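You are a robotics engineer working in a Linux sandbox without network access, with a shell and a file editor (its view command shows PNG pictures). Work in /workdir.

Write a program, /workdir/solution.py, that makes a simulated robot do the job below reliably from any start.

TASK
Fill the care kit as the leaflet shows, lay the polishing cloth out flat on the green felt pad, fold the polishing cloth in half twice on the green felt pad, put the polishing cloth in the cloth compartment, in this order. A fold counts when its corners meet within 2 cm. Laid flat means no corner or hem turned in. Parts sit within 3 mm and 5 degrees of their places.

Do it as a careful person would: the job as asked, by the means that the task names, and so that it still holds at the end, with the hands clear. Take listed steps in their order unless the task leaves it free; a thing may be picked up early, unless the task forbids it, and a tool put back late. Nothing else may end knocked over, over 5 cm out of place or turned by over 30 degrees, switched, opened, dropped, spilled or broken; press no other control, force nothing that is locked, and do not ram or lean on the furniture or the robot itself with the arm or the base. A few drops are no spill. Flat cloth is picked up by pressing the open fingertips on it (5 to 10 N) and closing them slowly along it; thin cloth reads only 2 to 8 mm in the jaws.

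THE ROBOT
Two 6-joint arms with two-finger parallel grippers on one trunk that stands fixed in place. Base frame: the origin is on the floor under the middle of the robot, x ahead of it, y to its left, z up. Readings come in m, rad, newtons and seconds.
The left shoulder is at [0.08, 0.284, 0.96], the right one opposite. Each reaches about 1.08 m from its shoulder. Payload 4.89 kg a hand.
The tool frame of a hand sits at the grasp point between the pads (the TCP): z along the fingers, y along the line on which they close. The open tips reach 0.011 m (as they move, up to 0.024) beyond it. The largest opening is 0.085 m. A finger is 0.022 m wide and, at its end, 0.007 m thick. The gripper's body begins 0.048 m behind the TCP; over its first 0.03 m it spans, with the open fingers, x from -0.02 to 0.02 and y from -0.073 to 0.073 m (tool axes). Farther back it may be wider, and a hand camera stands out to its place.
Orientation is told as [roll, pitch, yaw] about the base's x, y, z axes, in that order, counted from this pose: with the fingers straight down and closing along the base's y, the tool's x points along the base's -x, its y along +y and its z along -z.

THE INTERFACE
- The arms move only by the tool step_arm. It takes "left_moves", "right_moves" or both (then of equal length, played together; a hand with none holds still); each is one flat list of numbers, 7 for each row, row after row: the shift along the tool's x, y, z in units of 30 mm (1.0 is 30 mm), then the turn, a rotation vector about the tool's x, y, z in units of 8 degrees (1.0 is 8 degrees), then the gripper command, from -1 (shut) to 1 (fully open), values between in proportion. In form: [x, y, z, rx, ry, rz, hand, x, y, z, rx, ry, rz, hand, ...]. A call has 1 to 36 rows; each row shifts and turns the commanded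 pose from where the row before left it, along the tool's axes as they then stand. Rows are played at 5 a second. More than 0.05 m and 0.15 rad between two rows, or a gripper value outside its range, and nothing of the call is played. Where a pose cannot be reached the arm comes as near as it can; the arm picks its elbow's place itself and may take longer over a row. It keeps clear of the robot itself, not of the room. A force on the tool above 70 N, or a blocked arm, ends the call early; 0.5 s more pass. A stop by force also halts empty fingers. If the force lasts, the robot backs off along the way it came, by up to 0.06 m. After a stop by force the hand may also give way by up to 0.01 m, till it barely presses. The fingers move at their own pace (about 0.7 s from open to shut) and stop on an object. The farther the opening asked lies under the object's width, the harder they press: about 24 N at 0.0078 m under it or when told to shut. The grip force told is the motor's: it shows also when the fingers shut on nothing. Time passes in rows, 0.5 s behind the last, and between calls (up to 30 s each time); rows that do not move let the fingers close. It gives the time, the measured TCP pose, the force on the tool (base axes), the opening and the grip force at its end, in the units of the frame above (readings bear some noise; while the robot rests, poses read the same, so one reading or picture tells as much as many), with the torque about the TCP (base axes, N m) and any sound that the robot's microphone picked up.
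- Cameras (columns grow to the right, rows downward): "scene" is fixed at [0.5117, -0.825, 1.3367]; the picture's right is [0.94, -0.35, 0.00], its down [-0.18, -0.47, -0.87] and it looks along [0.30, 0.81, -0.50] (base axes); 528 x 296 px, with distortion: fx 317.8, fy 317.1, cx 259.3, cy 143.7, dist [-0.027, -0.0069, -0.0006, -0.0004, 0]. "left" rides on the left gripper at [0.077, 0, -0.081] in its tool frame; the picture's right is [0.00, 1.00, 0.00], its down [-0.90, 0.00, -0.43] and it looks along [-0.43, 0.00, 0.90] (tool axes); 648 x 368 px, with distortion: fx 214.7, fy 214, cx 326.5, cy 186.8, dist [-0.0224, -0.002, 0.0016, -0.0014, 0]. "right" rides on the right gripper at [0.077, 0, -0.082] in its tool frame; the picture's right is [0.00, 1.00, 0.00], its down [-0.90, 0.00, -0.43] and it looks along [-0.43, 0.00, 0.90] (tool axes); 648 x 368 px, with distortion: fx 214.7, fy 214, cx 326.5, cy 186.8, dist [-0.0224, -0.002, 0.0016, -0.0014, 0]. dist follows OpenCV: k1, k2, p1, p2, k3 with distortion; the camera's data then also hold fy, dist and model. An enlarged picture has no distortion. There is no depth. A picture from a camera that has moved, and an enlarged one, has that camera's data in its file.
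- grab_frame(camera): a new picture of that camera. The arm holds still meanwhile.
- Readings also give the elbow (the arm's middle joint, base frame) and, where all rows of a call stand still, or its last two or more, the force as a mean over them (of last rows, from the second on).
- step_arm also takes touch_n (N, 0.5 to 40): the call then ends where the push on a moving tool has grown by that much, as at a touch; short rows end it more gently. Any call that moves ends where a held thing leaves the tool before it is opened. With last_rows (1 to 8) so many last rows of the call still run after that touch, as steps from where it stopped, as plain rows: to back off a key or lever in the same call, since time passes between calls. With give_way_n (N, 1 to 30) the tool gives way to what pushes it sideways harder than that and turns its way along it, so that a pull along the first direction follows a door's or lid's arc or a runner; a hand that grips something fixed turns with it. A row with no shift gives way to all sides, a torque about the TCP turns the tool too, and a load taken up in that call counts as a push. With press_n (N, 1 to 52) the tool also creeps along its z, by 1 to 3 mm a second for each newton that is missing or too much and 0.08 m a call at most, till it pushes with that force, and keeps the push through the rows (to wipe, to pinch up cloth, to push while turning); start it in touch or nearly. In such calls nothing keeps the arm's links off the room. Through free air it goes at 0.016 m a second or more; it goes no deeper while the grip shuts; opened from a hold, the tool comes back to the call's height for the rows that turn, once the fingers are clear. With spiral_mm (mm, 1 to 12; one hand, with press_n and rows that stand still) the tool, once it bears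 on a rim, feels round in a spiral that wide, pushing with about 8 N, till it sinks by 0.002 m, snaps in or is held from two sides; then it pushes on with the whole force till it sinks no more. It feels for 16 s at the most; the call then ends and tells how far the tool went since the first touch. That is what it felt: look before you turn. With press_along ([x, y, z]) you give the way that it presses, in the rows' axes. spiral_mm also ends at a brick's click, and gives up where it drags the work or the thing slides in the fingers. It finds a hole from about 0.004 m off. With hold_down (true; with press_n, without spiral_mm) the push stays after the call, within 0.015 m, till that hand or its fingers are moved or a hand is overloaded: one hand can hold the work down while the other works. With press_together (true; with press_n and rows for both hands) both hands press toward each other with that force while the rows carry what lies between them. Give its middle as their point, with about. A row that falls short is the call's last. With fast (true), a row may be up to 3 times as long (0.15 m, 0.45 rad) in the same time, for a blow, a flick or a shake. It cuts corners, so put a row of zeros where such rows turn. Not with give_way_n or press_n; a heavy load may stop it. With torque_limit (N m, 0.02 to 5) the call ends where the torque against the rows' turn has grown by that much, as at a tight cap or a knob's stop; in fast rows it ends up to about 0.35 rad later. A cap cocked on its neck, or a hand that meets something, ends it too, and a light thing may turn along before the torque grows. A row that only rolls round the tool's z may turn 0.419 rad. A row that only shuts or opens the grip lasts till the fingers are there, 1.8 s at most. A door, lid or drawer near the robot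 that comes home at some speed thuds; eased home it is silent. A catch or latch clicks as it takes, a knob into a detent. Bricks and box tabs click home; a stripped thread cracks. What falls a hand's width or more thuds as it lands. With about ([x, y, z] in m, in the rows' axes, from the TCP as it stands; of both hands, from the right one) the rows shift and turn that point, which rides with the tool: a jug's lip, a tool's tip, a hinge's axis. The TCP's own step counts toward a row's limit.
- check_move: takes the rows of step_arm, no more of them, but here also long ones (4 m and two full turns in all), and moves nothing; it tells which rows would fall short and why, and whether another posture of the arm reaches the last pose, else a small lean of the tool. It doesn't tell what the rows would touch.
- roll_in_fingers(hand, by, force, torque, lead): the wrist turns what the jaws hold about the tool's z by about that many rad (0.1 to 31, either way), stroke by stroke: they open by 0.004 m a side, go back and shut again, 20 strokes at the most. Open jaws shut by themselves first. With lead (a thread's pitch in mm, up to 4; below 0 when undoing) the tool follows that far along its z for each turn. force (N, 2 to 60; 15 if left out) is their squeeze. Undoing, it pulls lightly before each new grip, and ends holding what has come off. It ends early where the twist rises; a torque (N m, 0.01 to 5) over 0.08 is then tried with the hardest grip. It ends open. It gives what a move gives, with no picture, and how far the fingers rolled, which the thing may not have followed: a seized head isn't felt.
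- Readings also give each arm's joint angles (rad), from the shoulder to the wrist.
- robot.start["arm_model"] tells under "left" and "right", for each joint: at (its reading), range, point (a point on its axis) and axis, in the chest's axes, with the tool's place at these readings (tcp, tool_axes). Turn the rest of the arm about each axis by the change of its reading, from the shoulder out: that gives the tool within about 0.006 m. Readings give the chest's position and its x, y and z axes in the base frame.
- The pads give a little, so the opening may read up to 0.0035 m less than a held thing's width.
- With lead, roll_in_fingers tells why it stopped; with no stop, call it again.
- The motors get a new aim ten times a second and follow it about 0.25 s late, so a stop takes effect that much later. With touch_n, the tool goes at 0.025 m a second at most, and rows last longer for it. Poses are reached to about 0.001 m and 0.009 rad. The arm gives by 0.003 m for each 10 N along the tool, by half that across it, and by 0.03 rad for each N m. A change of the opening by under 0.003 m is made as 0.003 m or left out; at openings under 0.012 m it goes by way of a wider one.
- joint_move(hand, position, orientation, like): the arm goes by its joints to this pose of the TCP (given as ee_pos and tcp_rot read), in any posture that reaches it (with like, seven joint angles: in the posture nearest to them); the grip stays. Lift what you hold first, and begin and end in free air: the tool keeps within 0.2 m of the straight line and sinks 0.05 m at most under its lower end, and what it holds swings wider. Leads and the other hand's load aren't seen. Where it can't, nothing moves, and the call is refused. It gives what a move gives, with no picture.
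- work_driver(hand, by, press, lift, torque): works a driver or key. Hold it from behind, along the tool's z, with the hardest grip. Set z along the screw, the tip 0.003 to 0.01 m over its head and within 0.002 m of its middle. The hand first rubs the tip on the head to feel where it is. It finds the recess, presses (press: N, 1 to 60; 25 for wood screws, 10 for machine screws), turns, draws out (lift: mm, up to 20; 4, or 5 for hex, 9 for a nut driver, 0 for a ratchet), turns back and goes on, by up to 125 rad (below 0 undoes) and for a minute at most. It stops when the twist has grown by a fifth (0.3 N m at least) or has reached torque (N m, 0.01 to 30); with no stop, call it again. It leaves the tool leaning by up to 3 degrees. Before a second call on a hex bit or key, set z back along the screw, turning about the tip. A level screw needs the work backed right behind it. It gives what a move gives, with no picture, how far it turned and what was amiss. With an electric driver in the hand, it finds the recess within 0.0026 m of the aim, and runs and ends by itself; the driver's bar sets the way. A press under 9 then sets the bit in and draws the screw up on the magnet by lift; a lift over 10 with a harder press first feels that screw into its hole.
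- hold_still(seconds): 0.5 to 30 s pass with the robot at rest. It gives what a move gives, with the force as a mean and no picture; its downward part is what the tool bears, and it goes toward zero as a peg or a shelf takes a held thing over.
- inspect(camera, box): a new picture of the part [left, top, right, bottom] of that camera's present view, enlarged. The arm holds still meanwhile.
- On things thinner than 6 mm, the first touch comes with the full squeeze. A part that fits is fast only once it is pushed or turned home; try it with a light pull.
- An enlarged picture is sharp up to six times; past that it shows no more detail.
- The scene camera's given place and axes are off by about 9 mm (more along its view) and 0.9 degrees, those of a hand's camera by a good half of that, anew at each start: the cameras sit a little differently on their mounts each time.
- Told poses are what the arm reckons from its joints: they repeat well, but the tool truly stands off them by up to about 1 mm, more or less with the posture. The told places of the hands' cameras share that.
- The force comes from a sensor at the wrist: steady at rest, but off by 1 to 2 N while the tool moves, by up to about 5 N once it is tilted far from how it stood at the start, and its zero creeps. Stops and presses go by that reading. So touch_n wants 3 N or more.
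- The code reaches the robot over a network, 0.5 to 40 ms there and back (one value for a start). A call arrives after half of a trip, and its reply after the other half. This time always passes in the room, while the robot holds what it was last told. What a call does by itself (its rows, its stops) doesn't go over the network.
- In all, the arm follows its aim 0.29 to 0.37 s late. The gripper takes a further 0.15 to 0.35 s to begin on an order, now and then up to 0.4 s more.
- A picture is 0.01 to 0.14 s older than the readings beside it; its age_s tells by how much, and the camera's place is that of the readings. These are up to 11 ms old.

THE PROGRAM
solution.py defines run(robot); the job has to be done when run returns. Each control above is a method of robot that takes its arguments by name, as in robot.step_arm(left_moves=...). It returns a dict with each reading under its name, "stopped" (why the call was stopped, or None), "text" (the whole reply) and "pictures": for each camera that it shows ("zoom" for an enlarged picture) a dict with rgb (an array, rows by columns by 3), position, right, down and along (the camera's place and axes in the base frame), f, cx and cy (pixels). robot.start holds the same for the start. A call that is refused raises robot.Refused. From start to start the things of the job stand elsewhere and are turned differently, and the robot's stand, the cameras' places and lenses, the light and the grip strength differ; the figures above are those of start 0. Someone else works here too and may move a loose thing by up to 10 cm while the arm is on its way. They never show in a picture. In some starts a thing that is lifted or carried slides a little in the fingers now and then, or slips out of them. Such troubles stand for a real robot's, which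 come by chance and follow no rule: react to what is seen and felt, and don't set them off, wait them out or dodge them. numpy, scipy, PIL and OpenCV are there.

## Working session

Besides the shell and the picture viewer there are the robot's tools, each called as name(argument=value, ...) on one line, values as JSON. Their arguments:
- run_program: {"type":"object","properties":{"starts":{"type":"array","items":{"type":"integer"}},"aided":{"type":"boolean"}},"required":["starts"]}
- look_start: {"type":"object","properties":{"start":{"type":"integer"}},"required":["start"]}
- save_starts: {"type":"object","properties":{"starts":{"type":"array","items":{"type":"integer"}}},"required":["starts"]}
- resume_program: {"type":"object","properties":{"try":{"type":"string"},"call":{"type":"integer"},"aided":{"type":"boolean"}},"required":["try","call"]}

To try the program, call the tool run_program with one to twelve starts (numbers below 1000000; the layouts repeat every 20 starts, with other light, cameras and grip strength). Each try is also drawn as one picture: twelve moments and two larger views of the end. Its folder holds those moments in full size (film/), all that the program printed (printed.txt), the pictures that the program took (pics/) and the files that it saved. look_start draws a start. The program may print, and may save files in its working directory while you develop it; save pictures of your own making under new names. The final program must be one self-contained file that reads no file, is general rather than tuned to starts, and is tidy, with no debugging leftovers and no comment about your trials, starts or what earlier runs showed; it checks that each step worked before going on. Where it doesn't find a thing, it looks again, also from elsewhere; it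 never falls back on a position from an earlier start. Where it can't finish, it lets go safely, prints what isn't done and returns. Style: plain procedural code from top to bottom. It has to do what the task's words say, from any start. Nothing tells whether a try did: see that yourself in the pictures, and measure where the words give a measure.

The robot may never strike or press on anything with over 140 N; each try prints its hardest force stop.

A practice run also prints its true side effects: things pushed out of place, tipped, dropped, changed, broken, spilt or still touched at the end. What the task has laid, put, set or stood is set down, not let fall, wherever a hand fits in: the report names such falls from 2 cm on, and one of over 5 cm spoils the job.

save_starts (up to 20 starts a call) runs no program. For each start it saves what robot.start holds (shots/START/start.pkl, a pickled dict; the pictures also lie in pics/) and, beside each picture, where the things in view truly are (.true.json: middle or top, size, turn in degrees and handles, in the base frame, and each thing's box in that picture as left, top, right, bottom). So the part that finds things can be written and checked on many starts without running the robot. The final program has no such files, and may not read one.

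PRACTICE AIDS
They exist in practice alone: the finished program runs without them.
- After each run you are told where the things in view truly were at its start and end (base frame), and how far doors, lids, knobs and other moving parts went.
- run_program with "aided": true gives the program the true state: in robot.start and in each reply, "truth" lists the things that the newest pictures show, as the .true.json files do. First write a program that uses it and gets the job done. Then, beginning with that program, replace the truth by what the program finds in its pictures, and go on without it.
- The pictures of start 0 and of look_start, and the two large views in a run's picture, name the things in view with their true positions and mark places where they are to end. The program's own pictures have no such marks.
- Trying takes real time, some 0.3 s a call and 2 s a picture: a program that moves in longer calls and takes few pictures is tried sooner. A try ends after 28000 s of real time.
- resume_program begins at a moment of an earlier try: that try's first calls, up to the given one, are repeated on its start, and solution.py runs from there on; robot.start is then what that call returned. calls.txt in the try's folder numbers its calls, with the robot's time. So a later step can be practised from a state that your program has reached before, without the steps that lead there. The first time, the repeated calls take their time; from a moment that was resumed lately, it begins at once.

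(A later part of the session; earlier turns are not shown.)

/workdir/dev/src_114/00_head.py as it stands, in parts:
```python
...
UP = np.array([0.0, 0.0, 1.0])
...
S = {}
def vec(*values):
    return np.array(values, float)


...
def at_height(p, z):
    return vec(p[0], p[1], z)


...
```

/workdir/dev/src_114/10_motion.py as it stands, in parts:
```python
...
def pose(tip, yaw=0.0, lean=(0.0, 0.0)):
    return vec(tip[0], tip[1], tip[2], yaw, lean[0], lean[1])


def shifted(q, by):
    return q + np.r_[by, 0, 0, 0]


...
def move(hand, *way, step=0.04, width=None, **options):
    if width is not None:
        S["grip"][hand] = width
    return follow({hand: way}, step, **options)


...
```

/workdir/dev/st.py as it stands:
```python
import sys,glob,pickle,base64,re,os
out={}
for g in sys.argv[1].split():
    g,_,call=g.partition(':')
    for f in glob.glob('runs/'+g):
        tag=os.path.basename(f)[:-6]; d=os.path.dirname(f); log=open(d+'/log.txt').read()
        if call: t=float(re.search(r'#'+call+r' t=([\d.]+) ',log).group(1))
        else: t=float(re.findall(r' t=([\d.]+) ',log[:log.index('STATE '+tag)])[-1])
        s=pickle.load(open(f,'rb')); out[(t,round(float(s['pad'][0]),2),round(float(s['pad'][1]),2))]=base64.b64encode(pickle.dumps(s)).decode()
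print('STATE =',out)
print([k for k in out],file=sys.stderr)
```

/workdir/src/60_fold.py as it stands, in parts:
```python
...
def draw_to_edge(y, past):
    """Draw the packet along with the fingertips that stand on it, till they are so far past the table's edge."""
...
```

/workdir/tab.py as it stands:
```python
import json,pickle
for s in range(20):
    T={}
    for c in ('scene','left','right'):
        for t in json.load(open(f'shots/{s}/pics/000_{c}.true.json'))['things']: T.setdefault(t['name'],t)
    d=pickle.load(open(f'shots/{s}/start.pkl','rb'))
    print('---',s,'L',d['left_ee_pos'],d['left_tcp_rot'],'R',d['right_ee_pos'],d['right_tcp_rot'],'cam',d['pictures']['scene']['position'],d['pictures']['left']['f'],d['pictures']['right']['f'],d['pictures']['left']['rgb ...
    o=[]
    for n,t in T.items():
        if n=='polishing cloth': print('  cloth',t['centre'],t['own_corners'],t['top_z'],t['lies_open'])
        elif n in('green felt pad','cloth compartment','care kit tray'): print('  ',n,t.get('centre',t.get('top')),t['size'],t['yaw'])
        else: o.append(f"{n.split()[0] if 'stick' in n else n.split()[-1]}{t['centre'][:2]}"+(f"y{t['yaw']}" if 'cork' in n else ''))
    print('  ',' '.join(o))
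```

```bash
cd /workdir; cp dev/src_114/60_fold.py src/; ls src dev; wc -l src/*; cat src/60_fold.py
```

```text
dev:
base.py
bk.py
d1.py
dbg.py
e1.py
e10.py
e11.py
e12.py
e13.py
e14.py
e15.py
e16.py
e17.py
e18.py
e19.py
e2.py
e20.py
e21.py
e22.py
e23.py
e3.py
e4.py
e5.py
e6.py
e7.py
e8.py
e9.py
fold_flip_v1.py
grey.py
hm.py
k1.py
k2.py
k3.py
k4.py
k5.py
k6.py
kb.py
kin.py
last_wrapped.py
lg.sh
m1.py
m4.py
mkstate.py
mm.py
mp.py
off.py
oh.py
ov.py
pk.py
pp.py
r_chk.py
r_cloth.py
r_draws.py
r_f.py
r_full.py
r_kit.py
r_p.py
r_spread.py
r_stow.py
r_stow.tpl
r_sv.py
r_w.py
r_x.py
src_061
src_094
src_103
src_108
src_114
st.py
sv.py
t1.py
t10.py
t11.py
t2.py
t3.py
t4.py
t5.py
t6.py
t7.py
t7b.py
t8.py
t9.py
tab.py
tn.py
tone.py
tone2.py
tr.py
tt.py
tvs.py
v.sh
vis.py
x.sh
x1.tpl
x10.tpl
x11.tpl
x12.tpl
x13.tpl
x14.tpl
x15.tpl
x16.tpl
x17.tpl
x18.tpl
x2.tpl
x20.tpl
x21.tpl
x22.tpl
x3.tpl
x4.tpl
x5.tpl
x6.tpl
x7.tpl
x8.tpl
x9.tpl

src:
00_head.py
10_motion.py
20_vision.py
30_find.py
35_survey.py
40_kit.py
50_spread.py
60_fold.py
70_run.py
   47 src/00_head.py
  160 src/10_motion.py
  292 src/20_vision.py
  311 src/30_find.py
  133 src/35_survey.py
  340 src/40_kit.py
  222 src/50_spread.py
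  332 src/60_fold.py
   34 src/70_run.py
 1871 total
# ---------------------------------------------------------------- folding the cloth and putting it away

PINCH_WIDTH = 0.041
OVERHANG = 0.024
HEM_PITCH = 1.1
CREASE_PITCH = 1.2
CREASE_BITE = 0.007
TWO_LAYERS = 0.00165
FOUR_LAYERS = 0.0026
TOE_IN = {"left": 0.1, "right": -0.4}


def pinch_pose(hand, spot, yaw, lean):
    """The pose for a pinch of flat cloth; it leans only in the plane of the pads, as far as reach demands."""
    while True:
        q = pose(spot + 0.011 * abs(np.sin(lean)) * UP + 0.02 * lean * heading(yaw), yaw, lean * heading(yaw)[:2])
        outward = np.sign((spot - S["base"][hand]) @ heading(yaw))
        if stretch(hand, shifted(q, 0.01 * UP)) < LONGEST_STRETCH + 0.005 or abs(lean) > 0.6:
            return q
        lean += 0.03 * outward


def pinch(poses):
    """Press the open fingertips on the flat cloth, shut them slowly and lift it a little.

    Returns whether each hand has a clean ridge of two layers; if not, the cloth is put down again.
    """
    follow({hand: [reachable(hand, q[:3] + 0.07 * UP, q[3], q[4:]), shifted(q, 0.01 * UP)]
            for hand, q in poses.items()}, widths=[PINCH_WIDTH] * 2)
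    pressed = {}
    for hand, q in poses.items():
        move(hand, shifted(q, 0.004 * UP), shifted(q, -0.01 * UP), step=0.004, touch_n=3)
        pressed[hand] = shifted(q, (here(hand)[2] - q[2] - 0.0033) * UP)
    follow({hand: [q] * 8 for hand, q in pressed.items()}, widths=[*np.linspace(PINCH_WIDTH, 0, 7), 0])
    follow({hand: [shifted(q, 0.012 * UP), shifted(q, 0.025 * UP), shifted(q, 0.025 * UP)] for hand, q in pressed.items()})
    if all(TWO_LAYERS < opening(hand) < 0.0045 for hand in poses):
        return True
    follow({hand: [shifted(q, 0.008 * UP)] for hand, q in pressed.items()}, 0.012)
    let_go(list(poses))
    return False


def strip_middle():
    """The y of the folded cloth's middle: on the pad, and where both arms reach it."""
    return np.clip(0.13, S["pad"][1] - 0.075, S["pad"][1] + 0.075)


def far_hem(spots, along):
    """From the left hand as it stands: where the strip's far end is, in line with each of these spots."""
    centre = np.mean(spots, 0)
    points = cloth_points(look("left", centre, 0.2), centre, 0.12, pad_top() + 0.002)
    in_line = [points[np.abs((points - spot) @ leftward(along)) < 0.01] - spot for spot in spots]
    return np.array([spot + along * ((line @ along).max() if len(line) else 0) for spot, line in zip(spots, in_line)])


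def pinch_middles(corners, aside):
    """Pinch the middles of the cloth's far and near hems."""
    poses = {}
    for hand, left, right, side, lean in (("left", corners[0], corners[3], -1, 0.0), ("right", corners[1], corners[2], 1, 0.1)):
        hem = unit(right - left)
        spot = left + (max(apart(left, right) / 2, SIDE / 2 - 0.001) + aside) * hem + side * 0.015 * leftward(hem)
        poses[hand] = pinch_pose(hand, at_height(spot, pad_top()), bearing(leftward(hem)), lean)
    return pinch(poses)


def fold_once():
    """Lift the pinched cloth so that it hangs double, and lay it down on the pad as a strip.

    The strip is then drawn toward the robot till its end juts out over the table's edge.
    """
    start = {hand: here(hand) for hand in HANDS}
    span, skew = apart(start["left"], start["right"]), bearing(start["left"] - start["right"])
    first = at_height(start["left"] + start["right"], 2 * pad_top()) / 2

    def carry(way, step):
        follow({hand: [reachable(hand, middle + side * span * heading(angle), start[hand][3] + angle - skew,
                                 start[hand][4:]) for middle, angle in way]
                for hand, side in (("left", 0.5), ("right", -0.5))}, step)

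    last, left = vec(S["pad"][0] - 0.025, strip_middle() - 0.074, pad_top()), vec(0, 1, 0)
    carry([(first + 0.08 * UP, skew), (first + 0.15 * UP, skew), (last + 0.17 * left + 0.17 * UP, 0)], 0.02)
    carry([(last + behind * left + height * UP, 0)
           for behind, height in ((0.17, 0.135), (0.14, 0.125), (0.08, 0.08), (0, 0.012))], 0.015)
    last = vec(S["edge"] - 0.003 + span / 2, last[1], pad_top() + 0.012)
    for _ in range(3):
        if not all(holds_cloth(hand) for hand in HANDS):
            break
        carry([(last, 0.025)], 0.012)
        end = far_hem([at_height(here("left"), pad_top()) + (0.02, 0.105, 0)], vec(1, 0, 0))[0]
        lack = OVERHANG - SIDE + end[0] - S["edge"]
        if abs(lack) < 0.003:
            break
        last[0] -= np.clip(lack if lack > 0 else lack - 0.008, -0.03, 0.03)
    held = all(holds_cloth(hand) for hand in HANDS)
    let_go(HANDS)
    return held


def sight_folded(height, size, thickness):
    """The folded cloth's points, its corners, and the way from its near end to its far end."""
    park("right")
    spot = vec(S["pad"][0] - 0.03, strip_middle(), S["table"])
    points = cloth_points(look_down("left", spot, height, size), spot, 0.24, pad_top() + thickness)
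    if not len(points):
        return points, np.zeros((4, 3)), vec(1, 0, 0)
    corners = corners_of(points)[0] * (1, 1, 0) + pad_top() * UP
    return points, corners, unit(corners[0] + corners[3] - corners[1] - corners[2])


def is_neat(points, along, length, width):
    """Whether the cloth fills a rectangle that is no larger than this."""
    sides = (np.ptp(points @ along), np.ptp(points @ leftward(along))) if len(points) else (0, 0)
    return 0.8 * length < sides[0] < length and 0.75 * width < sides[1] < width and area(points) > 0.8 * np.prod(sides)


def hem_pose(hand, tip, along, pitch):
    """A hand's pose on a hem that runs across a direction. It is pitched forward as far as reach demands."""
    while True:
        tilt = Rotation.from_rotvec(-pitch * leftward(along)) * Rotation.from_rotvec(-TOE_IN[hand] * along)
        q = pose_of(tip, tilt.as_matrix() @ tool_axes(pose(tip, bearing(along) - np.sign(TOE_IN[hand]) * QUARTER)))
        if stretch(hand, q) < LONGEST_STRETCH or pitch > 0.7:
            return q
        pitch += 0.02


def follow_hem(way, along, step, widths=None):
    """Move both hands; each entry of the way holds their fingertips' places and their pitch."""
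    return follow({hand: [hem_pose(hand, tips[k], along, pitch) for tips, pitch in way]
                   for k, hand in enumerate(HANDS)}, step, widths)


def grasp_hem(near, along):
    """Take the strip's drooping end by its faces; the lower fingers swing it up before the jaws shut."""
    def jaws(gap, ahead, height):
        lower = near + ahead * along + height * UP
        return lower + gap / 2 * (np.cos(HEM_PITCH) * along + np.sin(HEM_PITCH) * UP), HEM_PITCH

    def work_jaws(stages):
        follow_hem([jaws(*stage) for stage in stages], along, 0.02, [stage[0] for stage in stages])

    aside = np.outer((1, -1), leftward(along))
    way_in = [(near + 0.1 * aside + 0.18 * UP, 0.4), (near + 0.02 * aside - 0.04 * along + 0.08 * UP, 0.9),
              jaws(0.056, -0.045, -0.03), jaws(0.056, -0.02, -0.03), jaws(0.056, 0.005, -0.03)]
    closing = [(0.056, 0.005, -0.024), (0.05, 0.005, -0.018), (0.044, 0.004, -0.012), (0.038, 0.002, -0.006),
               (0.032, 0, -0.001), (0.024, 0, 0.001), (0.016, -0.001, 0.002), (0.008, -0.002, 0.003)] + [(0, 0, 0.006)] * 3
    if follow_hem(way_in, along, 0.035, [0.056] * 5):
        work_jaws(closing)
        if clamped(HANDS, 0.005):
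            return True
        work_jaws([(0.032, -0.002, 0.003)] * 3 + closing[3::-1])
    follow_hem(way_in[::-1], along, 0.035, [0.056] * 5)
    return False


def fold_again(corners, along):
    """Turn the end of the strip that juts out over onto its other end.

    The arch is just taut enough for the fold to reach the strip's middle before it closes to a crease.
    """
    far_left, near_left, near_right, far_right = corners
    near = np.array([near_left - 0.022 * leftward(along), near_right + 0.026 * leftward(along)])
    near -= np.outer(near[:, 0] - S["edge"] + 0.009, along) / along[0]
    far = far_left - np.outer((0.022, 0.022 + apart(*near)), unit(far_left - far_right))
    bite = SIDE - np.linalg.norm(far - near, axis=1)
    if bite.min() < 0.004 or not grasp_hem(near, along):
        return False

    def arch(end, stations):
        follow_hem([(near + share * (end - near) + height * UP, pitch) for share, height, pitch in stations], along, 0.02)

    arch(far - np.outer(bite + 0.02, along),
         ((0.03, 0.045, 0.9), (0.15, 0.08, 0.55), (0.32, 0.104, 0.2), (0.52, 0.115, 0), (0.68, 0.107, -0.15)))
    end = far_hem(far, along) - np.outer(bite + 0.015, along)
    arch(end, ((0.8, 0.085, -0.2), (0.9, 0.054, -0.2), (1, 0.019, 0)))
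    held = all(opening(hand) > 0.0007 for hand in HANDS)
    follow_hem([(end + ahead * along + height * UP, 0) for ahead, height in ((0.012, 0.019), (0.03, 0.016), (0.03, 0.046))],
               along, 0.005, [0.03] * 3)
    follow_hem([(end + 0.04 * np.outer((1, -1), leftward(along)) + 0.13 * UP, 0)], along, 0.04)
    return held


def sweep_corners(corner, along):
    """Pass the shut fingertips low over the place where the cloth's corners meet, to lay down any that stands up."""
    out = unit(2 * along + leftward(along))
    way = [reachable("left", corner + ahead * out + height * UP, bearing(out))
           for ahead, height in ((-0.045, 0.05), (-0.045, 0.012), (-0.03, 0.0085), (0.022, 0.0075), (0.03, 0.05))]
    move("left", way[0], step=0.048, width=0)
    move("left", *way[1:], step=0.012)


def fold_cloth(corners):
    """Fold the flat cloth twice. Returns the packet's points and its direction."""
    for aside in (0, -0.003, 0.003, 0):
        if pinch_middles(corners, aside):
            break
        watch_pad()
        corners = smoothed_corners()
        if corners is None:
            raise Stuck("the cloth no longer lies flat")
    else:
        raise Stuck("the cloth could not be pinched")
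    fold_once()
    for _ in range(3):
        strip, corners, along = sight_folded(0.26, 0.44, 0.002)
        if not is_neat(strip, along, 0.3, 0.175):
            raise Stuck("the first fold is not neat")
        if fold_again(corners, along):
            break
    park("right")
    sweep_corners(corners[0], along)
    packet, _, along = sight_folded(0.22, 0.36, 0.005)
    if not is_neat(packet, along, 0.175, 0.175):
        raise Stuck("the second fold is not neat")
    return packet, along


def overhang_at(y):
    """How far the cloth juts out over the table's edge."""
    spot = vec(S["edge"], y, S["table"])
    move("right", pose(spot + (0.065, 0, 0.07)))
    points = cloth_points(look("right", spot, 0.16), spot, 0.08, S["table"] + 0.002, past_edge=0.05)
    return S["edge"] - points[np.abs(points[:, 1] - y) < 0.01][:, 0].min(initial=S["edge"] + 0.08)


def draw_to_edge(way_down, y):
    """Come down on the packet with the open fingertips and draw it along, till they stand over the table's edge."""
    move("right", shifted(way_down[0], 0.08 * UP), shifted(way_down[0], 0.016 * UP), width=0.04)
    move("right", *way_down, step=0.003)
    move("right", here("right"), here("right"), press_n=6)
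    move("right", pose(vec(min(S["edge"] + 0.006, here("right")[0]), y, here("right")[2])), step=0.006, press_n=6)
    last = pose(vec(S["edge"] - 0.007, y, here("right")[2] - 0.002))
    move("right", shifted(here("right"), -0.002 * UP), last, step=0.006)
    move("right", shifted(last, 0.04 * UP), step=0.015)


def slide_to_edge(points, along):
    """Press the packet's last fold flat and draw it by that till it juts out over the table's edge. Returns its y.

    The flat crease ties the top layer to the bottom one, so that the layers do not slide on each other.
    """
    across = leftward(along)
    middle = ((points @ across).max() + (points @ across).min()) / 2
    crease = farthest(points[np.abs(points @ across - middle) < 0.001], -along)
    draw_to_edge([pose(at_height(crease + behind * along, pad_top() + height), bearing(along))
                  for behind, height in ((0.003, 0.0123), (0.013, 0.0063), (0.015, 0.0033))], crease[1])
    return crease[1]


def grasp_crease(y, juts):
    """Take the crease that juts out by its faces; the lower finger comes up under it as the jaws shut.

    Jaws that find only the outer layer draw it farther out and take a deeper bite.
    """
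    def jaws(gap, ahead, height):
        lower = vec(S["edge"] + ahead, y, S["table"] + height)
        return pose(lower + gap / 2 * vec(np.cos(CREASE_PITCH), 0, np.sin(CREASE_PITCH)), -QUARTER, (CREASE_PITCH, 0))

    def work_jaws(stages, ahead):
        follow({"right": [jaws(gap, ahead, height) for gap, height in stages]}, 0.02, [gap for gap, _ in stages])

    bite = min(CREASE_BITE - juts, -0.003)
    way_in = [pose(vec(S["edge"] - 0.04, y, S["table"] + 0.09), -QUARTER, (0.8, 0))]
    way_in += [jaws(0.048, bite - back, -0.022) for back in (0.04, 0.016, 0)]
    closing = [(0.048, -0.022), (0.04, -0.014), (0.032, -0.007), (0.024, -0.002), (0.016, 0), (0.008, 0.001)]
    if move("right", *way_in, step=0.025, width=0.048):
        for deep in (False, True):
            work_jaws(closing[1:] + [(0, 0.003)] * 3, bite)
            if not clamped(["right"], 0.007):
                break
            if deep or opening("right") > FOUR_LAYERS:
                return True
            move("right", jaws(0, bite - 0.015, 0.003), step=0.005)
            work_jaws(closing[::-1], bite - 0.015)
            move("right", way_in[-1])
    move("right", *way_in[::-1], step=0.025, width=0.048)
    return False


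def take_packet(points, along):
    """Bring the packet to the table's edge and take it by its crease. Returns whether the right hand has it."""
    y = slide_to_edge(points, along)
    for _ in range(4):
        juts = overhang_at(y)
        if juts > CREASE_BITE + 0.002:
            if grasp_crease(y, juts):
                return True
        elif juts > -0.03:
            draw_to_edge([pose(vec(S["edge"] + 0.011 - juts, y, pad_top() + height)) for height in (0.0083, 0.0013)], y)
        else:
            break
    return False


def lay_in_compartment():
    """Lift the held packet till it hangs, and draw it over the tray's near wall, which keeps its layers together.

    The fingers point the way of the draw, so that the packet meets the wall with its bulging side.
    """
    ahead = heading(wrap(S["tray"][3], np.pi))
    floor, q = placed(S["tray"], COMPARTMENT), here("right")

    def at(x, height, pitch):
        return reachable("right", floor + x * ahead + height * UP, bearing(ahead) - QUARTER, pitch * ahead[:2])

    peel = [pose(q[:3] + (x, 0, z), -QUARTER, (pitch, 0)) for x, z, pitch in ((0, 0.04, 1.0), (0.03, 0.1, 0.7), (0.08, 0.18, 0.5))]
    move("right", *peel, at(-0.135, 0.18, 0.5), step=0.02)
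    move("right", at(-0.135, 0.155, 0.5), at(-0.08, 0.14, 0.4), step=0.014)
    move("right", at(-0.02, 0.09, 0.3), at(0.03, 0.045, 0.2), at(0.058, 0.018, 0.2), step=0.014)
    q = here("right")
    follow({"right": [q, q, shifted(q, 0.01 * UP + 0.008 * ahead), shifted(q, 0.1 * UP + 0.008 * ahead)]}, 0.015, [0.022] * 4)


def lies_in_compartment():
    pic = view_tray(COMPARTMENT[1])
    floor = placed(S["tray"], COMPARTMENT)
    points = cloth_points(pic, floor, 0.16, floor[2] + 0.008, in_tray=True)
    return area(points) > 0.6 * (SIDE / 2) ** 2 and np.abs((points - floor) @ turn(S["tray"][3]))[:, :2].max() < 0.098


def stow_cloth(packet, along):
    park("left")
    view_tray(COMPARTMENT[1])
    for _ in range(2):
        if len(packet) and take_packet(packet, along):
            break
        packet, _, along = sight_folded(0.22, 0.36, 0.005)
        park("left")
    else:
        raise Stuck("the folded cloth could not be taken")
    lay_in_compartment()
    if not lies_in_compartment():
        raise Stuck("the cloth does not lie within its compartment")
```

```bash
cd /workdir; cat dev/r_full.py; cat dev/x21.tpl; cat mk.sh; cat dev/x.sh
```

```text
def _held(name, grasp):
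    t = seen(name)
    if t:
        e = (vec(*t['centre']) - held_place(name, grasp)[:3] - height_of(name) / 2 * UP) * 1000
        log('   held', name, r3(e, 1), t.get('yaw'))
        if np.abs(e).max() > 3: log('   ! held', name, r3(e, 1))
_seat = seat_part
def seat_part(name, grasp, probes):
    _held(name, grasp); D['probes'] = 0; ok = _seat(name, grasp, probes)
    D.setdefault('pr', []).append(D['probes'])
    if not ok: log('   ! seat failed', name)
    return ok
hook('lower_onto', lambda o, *a: D.update(probes=D.get('probes', 0) + 1))
hook('sight_tray', lambda o, *a: S['packed'] and log('   ! sight_tray', r3(o)))
def _kit(o):
    keep('kit'); T = D['truth']; tr = T['care kit tray']; place = vec(*tr['centre'][:2], 0.74, np.radians(tr['yaw'] + 90))
    e = {n: np.linalg.norm(vec(*T[n]['centre']) - placed(place, vec(*POCKETS[n], TRAY_FLOOR + height_of(n) / 2))) for n in PARTS}
    log('   = kit', round(S['now']['t']), 'probes', ''.join(map(str, D.get('pr', []))), 'worst', round(max(e.values()) * 1000))
hook('fill_kit', _kit)
hook('draw_onto_pad', lambda o, *a: D.update(draws=D.get('draws', 0) + 1))
hook('stroke', lambda o, *a: D.update(strokes=D.get('strokes', 0) + 1))
def _flat(o):
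    if seen('polishing cloth'): order()
    keep('flat'); log('   = flat', o is not None, 'draws', D.get('draws'), 'strokes', D.get('strokes'), cl() and (cl()[1:], gaps(seen('polishing cloth'))))
hook('smoothed_corners', _flat)
hook('pinch', lambda o, p: log('   = pinch', o, [opening(h) for h in p]))
hook('grasp_hem', lambda o, *a: log('   = hem', o, [opening(h) for h in HANDS]))
hook('grasp_crease', lambda o, *a: log('   = crease', o, opening('right')))
def _neat(o, points, along, length, width):
    sides = (np.ptp(points @ along), np.ptp(points @ leftward(along))); tag = 'strip' if length > 0.2 else 'packet'
    keep(tag); log('   =', tag, o, r3(sides, 3), round(area(points) / np.prod(sides), 3), seen('polishing cloth') and (seen('polishing cloth')['top_z'], short()))
hook('is_neat', _neat)
hook('overhang_at', lambda o, *a: log('   = slid', round(o, 3), S['robot'].r.start.get('truth') and short(peek(box=(60, 70, 330, 230)))))
hook('lies_in_compartment', lambda o: log('   = end', o, seen('polishing cloth') and short()))
hook('nose_ahead', lambda o, *a: log('   = nose', round(o, 4)))
def report():
    for l in open('log.txt'):
        l = l.rstrip()
        if l.startswith(('   !', '   =', 'hook')): print(l.strip()[:150].replace('np.float64', ''))
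        elif 'stopped in' in l and 'as was asked' not in l or 'left the tool' in l or ('TOUCH' in l or 'as was asked' in l) and ('pick_part' in l or 'drag' in l): print('!', l[:45], l[l.find(' w='):][:70])
    print(round(S['now']['t']), round(time.time() - D['t0']))
_run = run
def run(robot):
    try: _run(Spy(robot))
    finally: report()

P = dict(W=0.0, N=6, BACK=0.008, LIFT=0.007, END=0.001, stow=True, pics=True); P.update(PARAMS); globals().update(P)
def st(tag):
    t = peek(box=(60, 70, 330, 230)); c = np.array(t['own_corners'])[S['order']]
    print(tag, 'hand', r3(here('right')[:3] * 1000, 0), 'c3', r3(c[3, :2] * 1000, 0), short(t), S['now']['right_wrist_force'])
def draw_to_edge(way_down, y):
    move("right", shifted(way_down[0], 0.08 * UP), shifted(way_down[0], 0.016 * UP), width=W)
    move("right", *way_down, step=0.003)
    if BACK:
        q = way_down[-1]; back = BACK * heading(q[3])
        move("right", shifted(q, LIFT * UP), shifted(q, back + LIFT * UP), shifted(q, back), step=0.003)
    move("right", here("right"), here("right"), press_n=N)
    st('pressed'); pics and look('right', here('right')[:3], 0.16)
    move("right", pose(vec(min(S["edge"] + 0.006, here("right")[0]), y, here("right")[2])), step=0.006, press_n=N)
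    pics and look('right', here('right')[:3], 0.16)
    last = pose(vec(S["edge"] + END, y, here("right")[2] - 0.002))
    move("right", shifted(here("right"), -0.002 * UP), last, step=0.006)
    move("right", shifted(last, 0.04 * UP), step=0.015)
def run(robot):
    resume(robot, STATE)
    packet, _, along = sight_folded(0.22, 0.36, 0.005); st('packet')
    park('left'); view_tray(COMPARTMENT[1])
    y = slide_to_edge(packet, along); juts = overhang_at(y); print('juts', round(juts, 4)); st('slid')
    if stow and juts > 0.008 and grasp_crease(y, juts):
        print('w', opening('right')); lay_in_compartment(); print(lies_in_compartment(), short())
#!/bin/bash
cd /workdir; cat src/*.py dev/dbg.py > solution.py; [ -n "$2" ] && python3 dev/st.py "$2" >> solution.py; cat dev/$1.py >> solution.py; python3 -m py_compile solution.py
#!/bin/bash
# x.sh template 'params' state
cd /workdir; python3 -c "
import sys; open('dev/r_x.py','w').write(open('dev/$1.tpl').read().replace('PARAMS', sys.argv[1]))" "$2"; ./mk.sh r_x "$3"
```

```bash
cd /workdir; cat src/00_head.py src/10_motion.py src/70_run.py
```

```text
"""Fill the care kit, lay the polishing cloth flat, fold it twice and put it in its compartment."""
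import cv2
import numpy as np
from scipy import ndimage
from scipy.spatial import ConvexHull
from scipy.spatial.transform import Rotation

HANDS = ("left", "right")
UP = np.array([0.0, 0.0, 1.0])
QUARTER = np.pi / 2

# What the robot knows at the moment: last readings, grip commands, camera corrections, things found.
S = {}


def vec(*values):
    return np.array(values, float)


def unit(v):
    return v / (np.linalg.norm(v) + 1e-12)


def heading(angle):
    return vec(np.cos(angle), np.sin(angle), 0)


def bearing(v):
    return float(np.arctan2(v[1], v[0]))


def wrap(angle, period=2 * np.pi):
    return (angle + period / 2) % period - period / 2


def turn(angle):
    return Rotation.from_rotvec([0, 0, angle]).as_matrix()


def at_height(p, z):
    return vec(p[0], p[1], z)


def apart(a, b):
    return float(np.hypot(a[0] - b[0], a[1] - b[1]))


# ---------------------------------------------------------------- moving the arms
#
# A pose is [x, y, z, yaw, lean x, lean y]: the place of the shut fingertips, the turn of the hand
# about its fingers, and the way in which the fingers are tipped from straight down (rad).

FINGERS_DOWN = np.diag([-1.0, 1.0, -1.0])
TIP = 0.023
WIDEST = 0.085
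LONGEST_STRETCH = 0.80


def pose(tip, yaw=0.0, lean=(0.0, 0.0)):
    return vec(tip[0], tip[1], tip[2], yaw, lean[0], lean[1])


def shifted(q, by):
    return q + np.r_[by, 0, 0, 0]


def tool_axes(q):
    return Rotation.from_rotvec([q[5], -q[4], 0]).as_matrix() @ turn(q[3]) @ FINGERS_DOWN


def at_level(q, z):
    return shifted(q, (z - q[2]) * UP)


def advanced(q, by):
    return shifted(q, by * tool_axes(q)[:, 2])


def tip_shortfall(width):
    """How far open fingertips stay behind the place of shut ones."""
    return 0.013 * (width / WIDEST) ** 2.7


def finger_boxes(width):
    """One finger and its half of the gripper's body, as boxes in the tool's axes, from the shut tip."""
    end, half = -tip_shortfall(width), width / 2
    return [((-0.011, half, end - 0.012), (0.011, half + 0.008, end)),
            ((-0.011, half, end - 0.039), (0.011, half + 0.013, end - 0.012)),
            ((-0.014, half, end - 0.057), (0.014, half + 0.027, end - 0.036)),
            ((-0.020, 0.4 * half + 0.003, -0.087), (0.020, 0.5 * half + 0.053, end - 0.058)),
            ((-0.020, 0.0, -0.100), (0.020, 0.047, -0.071))]


def pose_of(tip, axes):
    lean = unit(axes[:2, 2]) * np.arccos(np.clip(-axes[2, 2], -1, 1))
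    return pose(tip, bearing((tool_axes(pose(tip, 0, lean)) @ FINGERS_DOWN).T @ -axes[:, 0]), lean)


def here(hand):
    axes = Rotation.from_euler("xyz", S["now"][hand + "_tcp_rot"]).as_matrix() @ FINGERS_DOWN
    q = pose_of(vec(*S["now"][hand + "_ee_pos"]) + TIP * axes[:, 2], axes)
    outward = arm_plane(hand, q[:3] - 0.265 * axes[:, 2])
    q[3] = outward + wrap(q[3] - outward)
    return q


def opening(hand):
    return S["now"][hand + "_width"]


def arm_plane(hand, wrist):
    """Bearing of the plane in which the arm bends when its wrist is at this point."""
    out = wrist - S["base"][hand]
    side = 0.134 if hand == "left" else -0.134
    return bearing(out) + np.arcsin(np.clip(side / np.hypot(out[0], out[1]), -1, 1))


def stretch(hand, q):
    """Distance that upper arm and forearm have to span for a pose."""
    along = tool_axes(q)[:, 2]
    wrist = q[:3] - 0.265 * along
    across = heading(arm_plane(hand, wrist) + QUARTER)
    span = wrist - 0.1 * unit(np.cross(along, across)) - S["base"][hand]
    return np.linalg.norm(span - across * (span @ across))


def reachable(hand, tip, yaw=0.0, lean=(0.0, 0.0)):
    """The pose, with the fingers tipped outward no more than the arm's reach demands."""
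    outward = unit((tip - S["base"][hand])[:2])
    for extra in np.arange(0, 1.0, 0.02):
        q = pose(tip, yaw, np.add(lean, extra * outward))
        if stretch(hand, q) < LONGEST_STRETCH:
            break
    return q


def rows_between(a, b, count, width):
    rows = []
    points = [a + (b - a) * k / count for k in range(count + 1)]
    for p, q in zip(points, points[1:]):
        was, will = tool_axes(p), tool_axes(q)
        shift = was.T @ (q[:3] - TIP * will[:, 2] - p[:3] + TIP * was[:, 2])
        spin = Rotation.from_matrix(was.T @ will).as_rotvec()
        grip = np.clip(2 * width / WIDEST - 1, -1, 1)
        rows.append([float(v) for v in (*shift / 0.03, *spin / np.radians(8), grip)])
    return rows


def follow(ways, step=0.04, widths=None, **options):
    """Play poses for one hand or, in step, for both. Returns whether the last ones were reached."""
    rows = {hand: [] for hand in ways}
    last = {hand: here(hand) for hand in ways}
    for k in range(len(next(iter(ways.values())))):
        count = 1
        for hand, way in ways.items():
            change = way[k] - last[hand]
            turning = abs(change[3]) + np.linalg.norm(change[4:])
            count = max(count, np.ceil(np.linalg.norm(change[:3]) / step), np.ceil(turning / 0.14))
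        for hand, way in ways.items():
            if widths is not None:
                S["grip"][hand] = widths[k]
            rows[hand] += rows_between(last[hand], way[k], int(count), S["grip"][hand])
            last[hand] = way[k]
    for first in range(0, len(next(iter(rows.values()))), 36):
        moves = {hand + "_moves": sum(rows[hand][first:first + 36], []) for hand in ways}
        S["now"] = S["robot"].step_arm(**moves, **options)
        if S["now"]["stopped"] or "reach" in S["now"]["text"] or "would meet" in S["now"]["text"]:
            break
    return not S["now"]["stopped"] and all(
        np.linalg.norm(here(hand)[:3] - last[hand][:3]) < 0.012 for hand in ways)


def move(hand, *way, step=0.04, width=None, **options):
    if width is not None:
        S["grip"][hand] = width
    return follow({hand: way}, step, **options)


def settle(hand, q):
    """Take out what the arm still lags behind a pose."""
    if np.linalg.norm(here(hand)[:3] - q[:3]) > 0.0014:
        move(hand, q)


def set_grip(hands, width):
    follow({hand: [here(hand)] * 2 for hand in hands}, widths=[width] * 2)


def touched():
    return "as was asked" in (S["now"]["stopped"] or "")


def begin(robot):
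    start = robot.start
    chest = vec(*start["chest position"])
    S.clear()
    S.update(robot=robot, now=start, grey={}, mount={}, grip={}, base={}, camera={})
    for hand in HANDS:
        S["mount"][hand] = np.zeros(6)
        S["grip"][hand] = opening(hand)
        S["base"][hand] = chest + start["arm_model"][hand]["point"][0]
        q, pic = here(hand), start["pictures"][hand]
        view = np.column_stack([pic["right"], pic["down"], pic["along"]])
        lens = {key: pic[key] for key in ("f", "fy", "cx", "cy", "dist") if key in pic}
        S["camera"][hand] = (tool_axes(q).T @ (pic["position"] - q[:3]), tool_axes(q).T @ view, lens, pic["rgb"].shape)




# ---------------------------------------------------------------- the job

def leave():
    """Set down on the pad whatever the hands still hold, and take them clear."""
    holding = [hand for hand in HANDS if S["grip"][hand] == 0 and opening(hand) > 0.0007]
    if holding:
        start = np.mean([here(hand)[:3] for hand in holding], 0)
        over = placed(S["pad"], vec(-0.06, 0, 0.3))
        follow({hand: [shifted(here(hand), (over[2] - start[2]) * UP), shifted(here(hand), over - start)] for hand in holding})
        follow({hand: [shifted(here(hand), -0.28 * UP)] for hand in holding}, 0.005, touch_n=4)
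        let_go(holding, max(opening(hand) for hand in holding) + 0.02)
    for hand in HANDS:
        park(hand)


def run(robot):
    begin(robot)
    to_do = ["fill the care kit", "lay the cloth out flat", "fold the cloth twice", "put the cloth in its compartment"]
    try:
        survey()
        fill_kit()
        to_do.pop(0)
        corners = spread_cloth()
        to_do.pop(0)
        packet, along = fold_cloth(corners)
        to_do.pop(0)
        stow_cloth(packet, along)
        print("The job is done.")
    except (Stuck, robot.Refused) as reason:
        print(f"Stopped, as {reason}. Not done: {'; '.join(to_do)}.")
    if "edge" in S:
        leave()
```

```bash
cd /workdir; cat dev/dbg.py; cat dev/tab.py
```

```text
# ---- dev helpers
import pickle, time, sys, traceback
D = dict(n=0, calls=0, truth={}, t0=time.time())
def log(*a):
    with open('log.txt', 'a') as f: print(*a, file=f)
def r3(v, k=4): return np.round(np.array(v, float), k).tolist()
def who():
    return '/'.join([f.name for f in traceback.extract_stack()[:-2] if f.name not in ('follow', 'move', '<module>', 'run', 'look', 'call', 'wrapped', '<lambda>', '<listcomp>','<dictcomp>') and f.filename == who.__code__.co_filename][-2:])
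class Spy:
    def __init__(s, robot): s.r = robot; s.start = robot.start; s.Refused = robot.Refused
    def __getattr__(s, name):
        def call(**kw):
            r = getattr(s.r, name)(**kw); D['calls'] += 1
            D['truth'].update({t['name']: t for t in r.get('truth') or []})
            if name in ('grab_frame', 'inspect'):
                pic = dict(list(r['pictures'].values())[0]); h = kw['camera']; pic.update(hand=h, truth=r.get('truth'))
                if h in HANDS: pic.update(q=here(h), width=opening(h))
                pic['S'] = {k: v for k, v in S.items() if k not in ('robot', 'now') and not callable(v)}
                D['n'] += 1; D['last'] = r.get('truth'); tag = f"{D['n']:03d}_{who().split('/')[-1]}"
                pickle.dump(pic, open(tag + '.pkl', 'wb')); log(f"#{D['calls']} PIC {tag} {h}")
            else:
                old = S['now']; S['now'] = r
                for h in HANDS:
                    if h + '_moves' in kw or kw.get('hand') == h:
                        extra = [l[:160] for l in r['text'].split('\n') if not l.startswith(('chest', 'left joints', 'right joints', 'left_', 'right_', 't:', 'stopped'))]
                        log(f"#{D['calls']} t={r['t']:.1f} {who()} {h[0]} q={r3(here(h))} F={r[h+'_wrist_force']} w={r[h+'_width']}", (r['stopped'] or '')[:90], extra or '')
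                S['now'] = old
            return r
        return call
def keep(tag): pickle.dump({k: v for k, v in S.items() if k not in ('robot', 'now') and not callable(v)}, open(f'{tag}.state', 'wb')); log('STATE', tag, D['calls'])
def hook(name, after):
    f = globals()[name]
    def wrapped(*a, **k):
        out = f(*a, **k)
        try: after(out, *a, **k)
        except Exception as e: log('hook', name, repr(e))
        return out
    globals()[name] = wrapped
def seen(name): return {t['name']: t for t in D.get('last') or []}.get(name)
hook('fit_part', lambda o, pic, n, pl: log('   fit', n, r3(o[0]), round(o[1], 2), 'err', seen(n) and r3((o[0][:2] - seen(n)['centre'][:2]) * 1000, 1), seen(n) and seen(n)['centre']))
hook('track_tray', lambda o, *a: log('   tray', o, r3(S['tray']), [(t['name'], t.get('centre'), t.get('yaw')) for t in D.get('last') or [] if 'tray' in t['name'] or (t['name'] in PARTS and t['name'] not in S['loose'] and t['name'] not in S['packed'])]))
hook('spot_parts', lambda o, *a: log('   spot', {n: round(apart(p, D['truth'][n]['centre']) * 1000) if n in D['truth'] else r3(p) for n, p in S['loose'].items()}))
hook('plan_grasp', lambda o, *a: log('   plan', o and {k: round(float(v), 3) for k, v in o.items()}))
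hook('survey', lambda o: (log('   survey', {k: r3(S[k]) for k in ('pad', 'tray', 'edge', 'table')}, {h: r3(S['mount'][h] * 1000, 1) for h in HANDS}), keep('survey')))
def spy(tag, at=None, size=0.5):
    pic = D.get('scene')
    if pic is None: pic = D['scene'] = dict(position=vec(0.5117,-0.825,1.3367), right=vec(.94,-.35,0), down=vec(-.18,-.47,-.87), along=vec(.3,.81,-.5))
    at = vec(S['pad'][0]-0.12, S['pad'][1]-0.03, 0.76) if at is None else at
    d = at - pic['position']; z = d @ pic['along']; u = 318*(d@pic['right'])/z+259; v = 317*(d@pic['down'])/z+144; s = 318*size/z/2
    r = S['robot'].r.inspect(camera='scene', box=[int(max(0,u-s*1.4)), int(max(0,v-s*0.8)), int(min(528,u+s*1.4)), int(min(296,v+s*0.8))]); D['calls'] += 1; D['n'] += 1
    pickle.dump(dict(rgb=r['pictures']['zoom']['rgb'][::-1,::-1]), open(f"{D['n']:03d}_spy_{tag}.pkl", 'wb'))
    t = {t['name']: t for t in r.get('truth') or []}.get('polishing cloth'); log(f"#{D['calls']} SPY", tag, t and (t['own_corners'], t['top_z'], t['lies_open']))
def cl():
    t = seen('polishing cloth'); return t and (t['own_corners'], t['top_z'], t['lies_open'])
hook('cloth_points', lambda o, *a, **k: cl() and log('   cloth', cl(), gaps(seen('polishing cloth'))))
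def resume(robot, state):
    import base64
    now = robot.start if 'left_ee_pos' in robot.start else robot.step_arm(left_moves=[0]*6+[-1])
    key = min(state, key=lambda k: abs(k[0] - now['t'])); log('resume', key, now['t'])
    S.clear(); S.update(pickle.loads(base64.b64decode(state[key]))); S['robot'] = Spy(robot); S['now'] = now
    for h in HANDS: S['grip'][h] = 0 if opening(h) < 0.01 else opening(h)
def quick(robot):
    begin(Spy(robot)); T = {t['name']: t for t in robot.start['truth']}; p = T['green felt pad']['top']
    S.update(pad=vec(p[0], p[1], 0.74, 0), table=0.74, edge=p[0] - 0.2, tray=vec(p[0] + 0.067, p[1] - 0.385, 0.74, 0), packed=[], loose={}, end=-0.6)
    c = T['cork block']['centre']; D['seed'] = int(robot.start['pictures']['scene']['rgb'].sum()) % 100000
def peek(cam='scene', box=(100, 90, 300, 210), tag=None):
    r = S['robot'].r.inspect(camera=cam, box=list(box)); D['calls'] += 1
    if tag: D['n'] += 1; pickle.dump(dict(rgb=r['pictures']['zoom']['rgb'][::-1,::-1]), open(f"{D['n']:03d}_spy_{tag}.pkl", 'wb'))
    return {t['name']: t for t in r.get('truth') or []}.get('polishing cloth')
def gaps(t):
    c = np.array(t['own_corners']); d = np.linalg.norm(c[:, None] - c, axis=-1) * 1000
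    return sorted(np.round(d[np.triu_indices(4, 1)]).astype(int).tolist())
def order():
    c = np.array(seen('polishing cloth')['own_corners']); m = c.mean(0)
    S['order'] = [int(np.argmax((c - m) @ heading((k + 0.5) * QUARTER))) for k in range(4)]
def signed(t=None, skew=0.0):
    """NL-FL, NR-FR, FR-FL in strip axes (along, across), mm"""
    t = t or seen('polishing cloth'); c = np.array(t['own_corners'])[S['order']] @ turn(skew) * 1000
    return dict(far=r3(c[0] - c[3], 0), near=r3(c[1] - c[2], 0), flap=r3(((c[1] + c[2]) - (c[0] + c[3])) / 2, 0), gaps=gaps(t), top=t['top_z'], open=t['lies_open'])
def spy_pinch():
    for h, i, j in (('left', 0, 3), ('right', 1, 2)):
        t = peek() if h == 'left' else t
        if t:
            d = np.linalg.norm((np.array(t['own_corners'])[S['order']] - here(h)[:3])[:, :2], axis=1) * 1000
            print('   pinch', h, 'top', round(d[i]), 'bottom', round(d[j]), 'w', opening(h))
hook('wing_spans', lambda o, *a: log('   spans', r3(o, 3)))
hook('corners_of', lambda o, p: log('   corners', r3(o[0][:, :2], 3), 'blunt', round(o[1], 3), 'area', round(area(p) / SIDE ** 2, 3)))
def raw(t=None):
    t = t or peek(); return t and np.round(np.array(t['own_corners'])[S['order']] * 1000).astype(int).tolist()
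def short(t=None):
    d = signed(t); return [[int(v) for v in d[k]] for k in ('far', 'near', 'flap')] + ['max', max(d['gaps']) if max(d['gaps']) < 200 else d['gaps'][1]]
def side(tag, at, size=0.1):
    pic = look('left', at, size)
hook('fit_lying', lambda o, pic, n, pl: log('   ! lying', n, r3(o[0], 3), round(o[1], 2), seen(n) and seen(n)['centre']))
hook('stand_up', lambda o, n, pl: log('   ! stand_up', n, o))
hook('sight_on_tray', lambda o, n: log('   ! on tray', n, o is not None and r3(o, 3), seen(n) and seen(n)['centre']))
import sys,glob,re
for g in sys.argv[1:]:
  for d in sorted(glob.glob(f'runs/{g}_start*')):
    try: L=[l.strip() for l in open(d+'/log.txt') if l.startswith('   =')]
    except Exception: continue
    out=[]
    for l in L:
        k=l.split()[1]; m=re.search(r"\[\[.*'max', \d+\]",l); t=m.group(0).replace(' ','').replace(",'max',",' ').strip('[]').replace('],[','|') if m else ''
        if k=='packet': out.append('P '+re.search(r'\] (0\.\d+)',l).group(1)+' '+re.search(r'\((0\.\d+)',l).group(1)[2:]+' '+t)
        if k=='slid': out.append('S '+l.split()[2]+' '+t)
        if k=='crease': out.append('w'+l.split()[3][3:])
        if k=='end': out.append('E '+t)
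    if out: print(d[5:].replace('_start',':'),*out)
```

```bash
cd /workdir; python3 - <<'E'
p='src/60_fold.py'; s=open(p).read()
s=s.replace('''    """Come down on the packet with the open fingertips and draw it along, till they stand over the table's edge."""
    move("right", shifted(way_down[0], 0.08 * UP), shifted(way_down[0], 0.016 * UP), width=0.04)''','''    """Come down on the packet with the shut fingertips and draw it along, till they stand over the table's edge."""
    move("right", shifted(way_down[0], 0.08 * UP), shifted(way_down[0], 0.016 * UP), width=0)''')
s=s.replace('last = pose(vec(S["edge"] - 0.007, y,','last = pose(vec(S["edge"] - 0.002, y,')
s=s.replace('''                  for behind, height in ((0.003, 0.0123), (0.013, 0.0063), (0.015, 0.0033))], crease[1])''','''                  for behind, height in ironing + seating], crease[1])''')
s=s.replace('''    draw_to_edge([pose(at_height(crease + behind''','''    ironing = [(0.003, 0.0123), (0.013, 0.0063), (0.015, 0.0033)]
    seating = [(0.015, 0.0103), (0.02, 0.0103), (0.02, 0.0033)]
    draw_to_edge([pose(at_height(crease + behind''')
s=s.replace('S["edge"] + 0.011 - juts','S["edge"] + 0.016 - juts')
open(p,'w').write(s)
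E
sed -i '/nose_ahead/d' dev/r_full.py; ./mk.sh r_full
```

```text
(no output)
```

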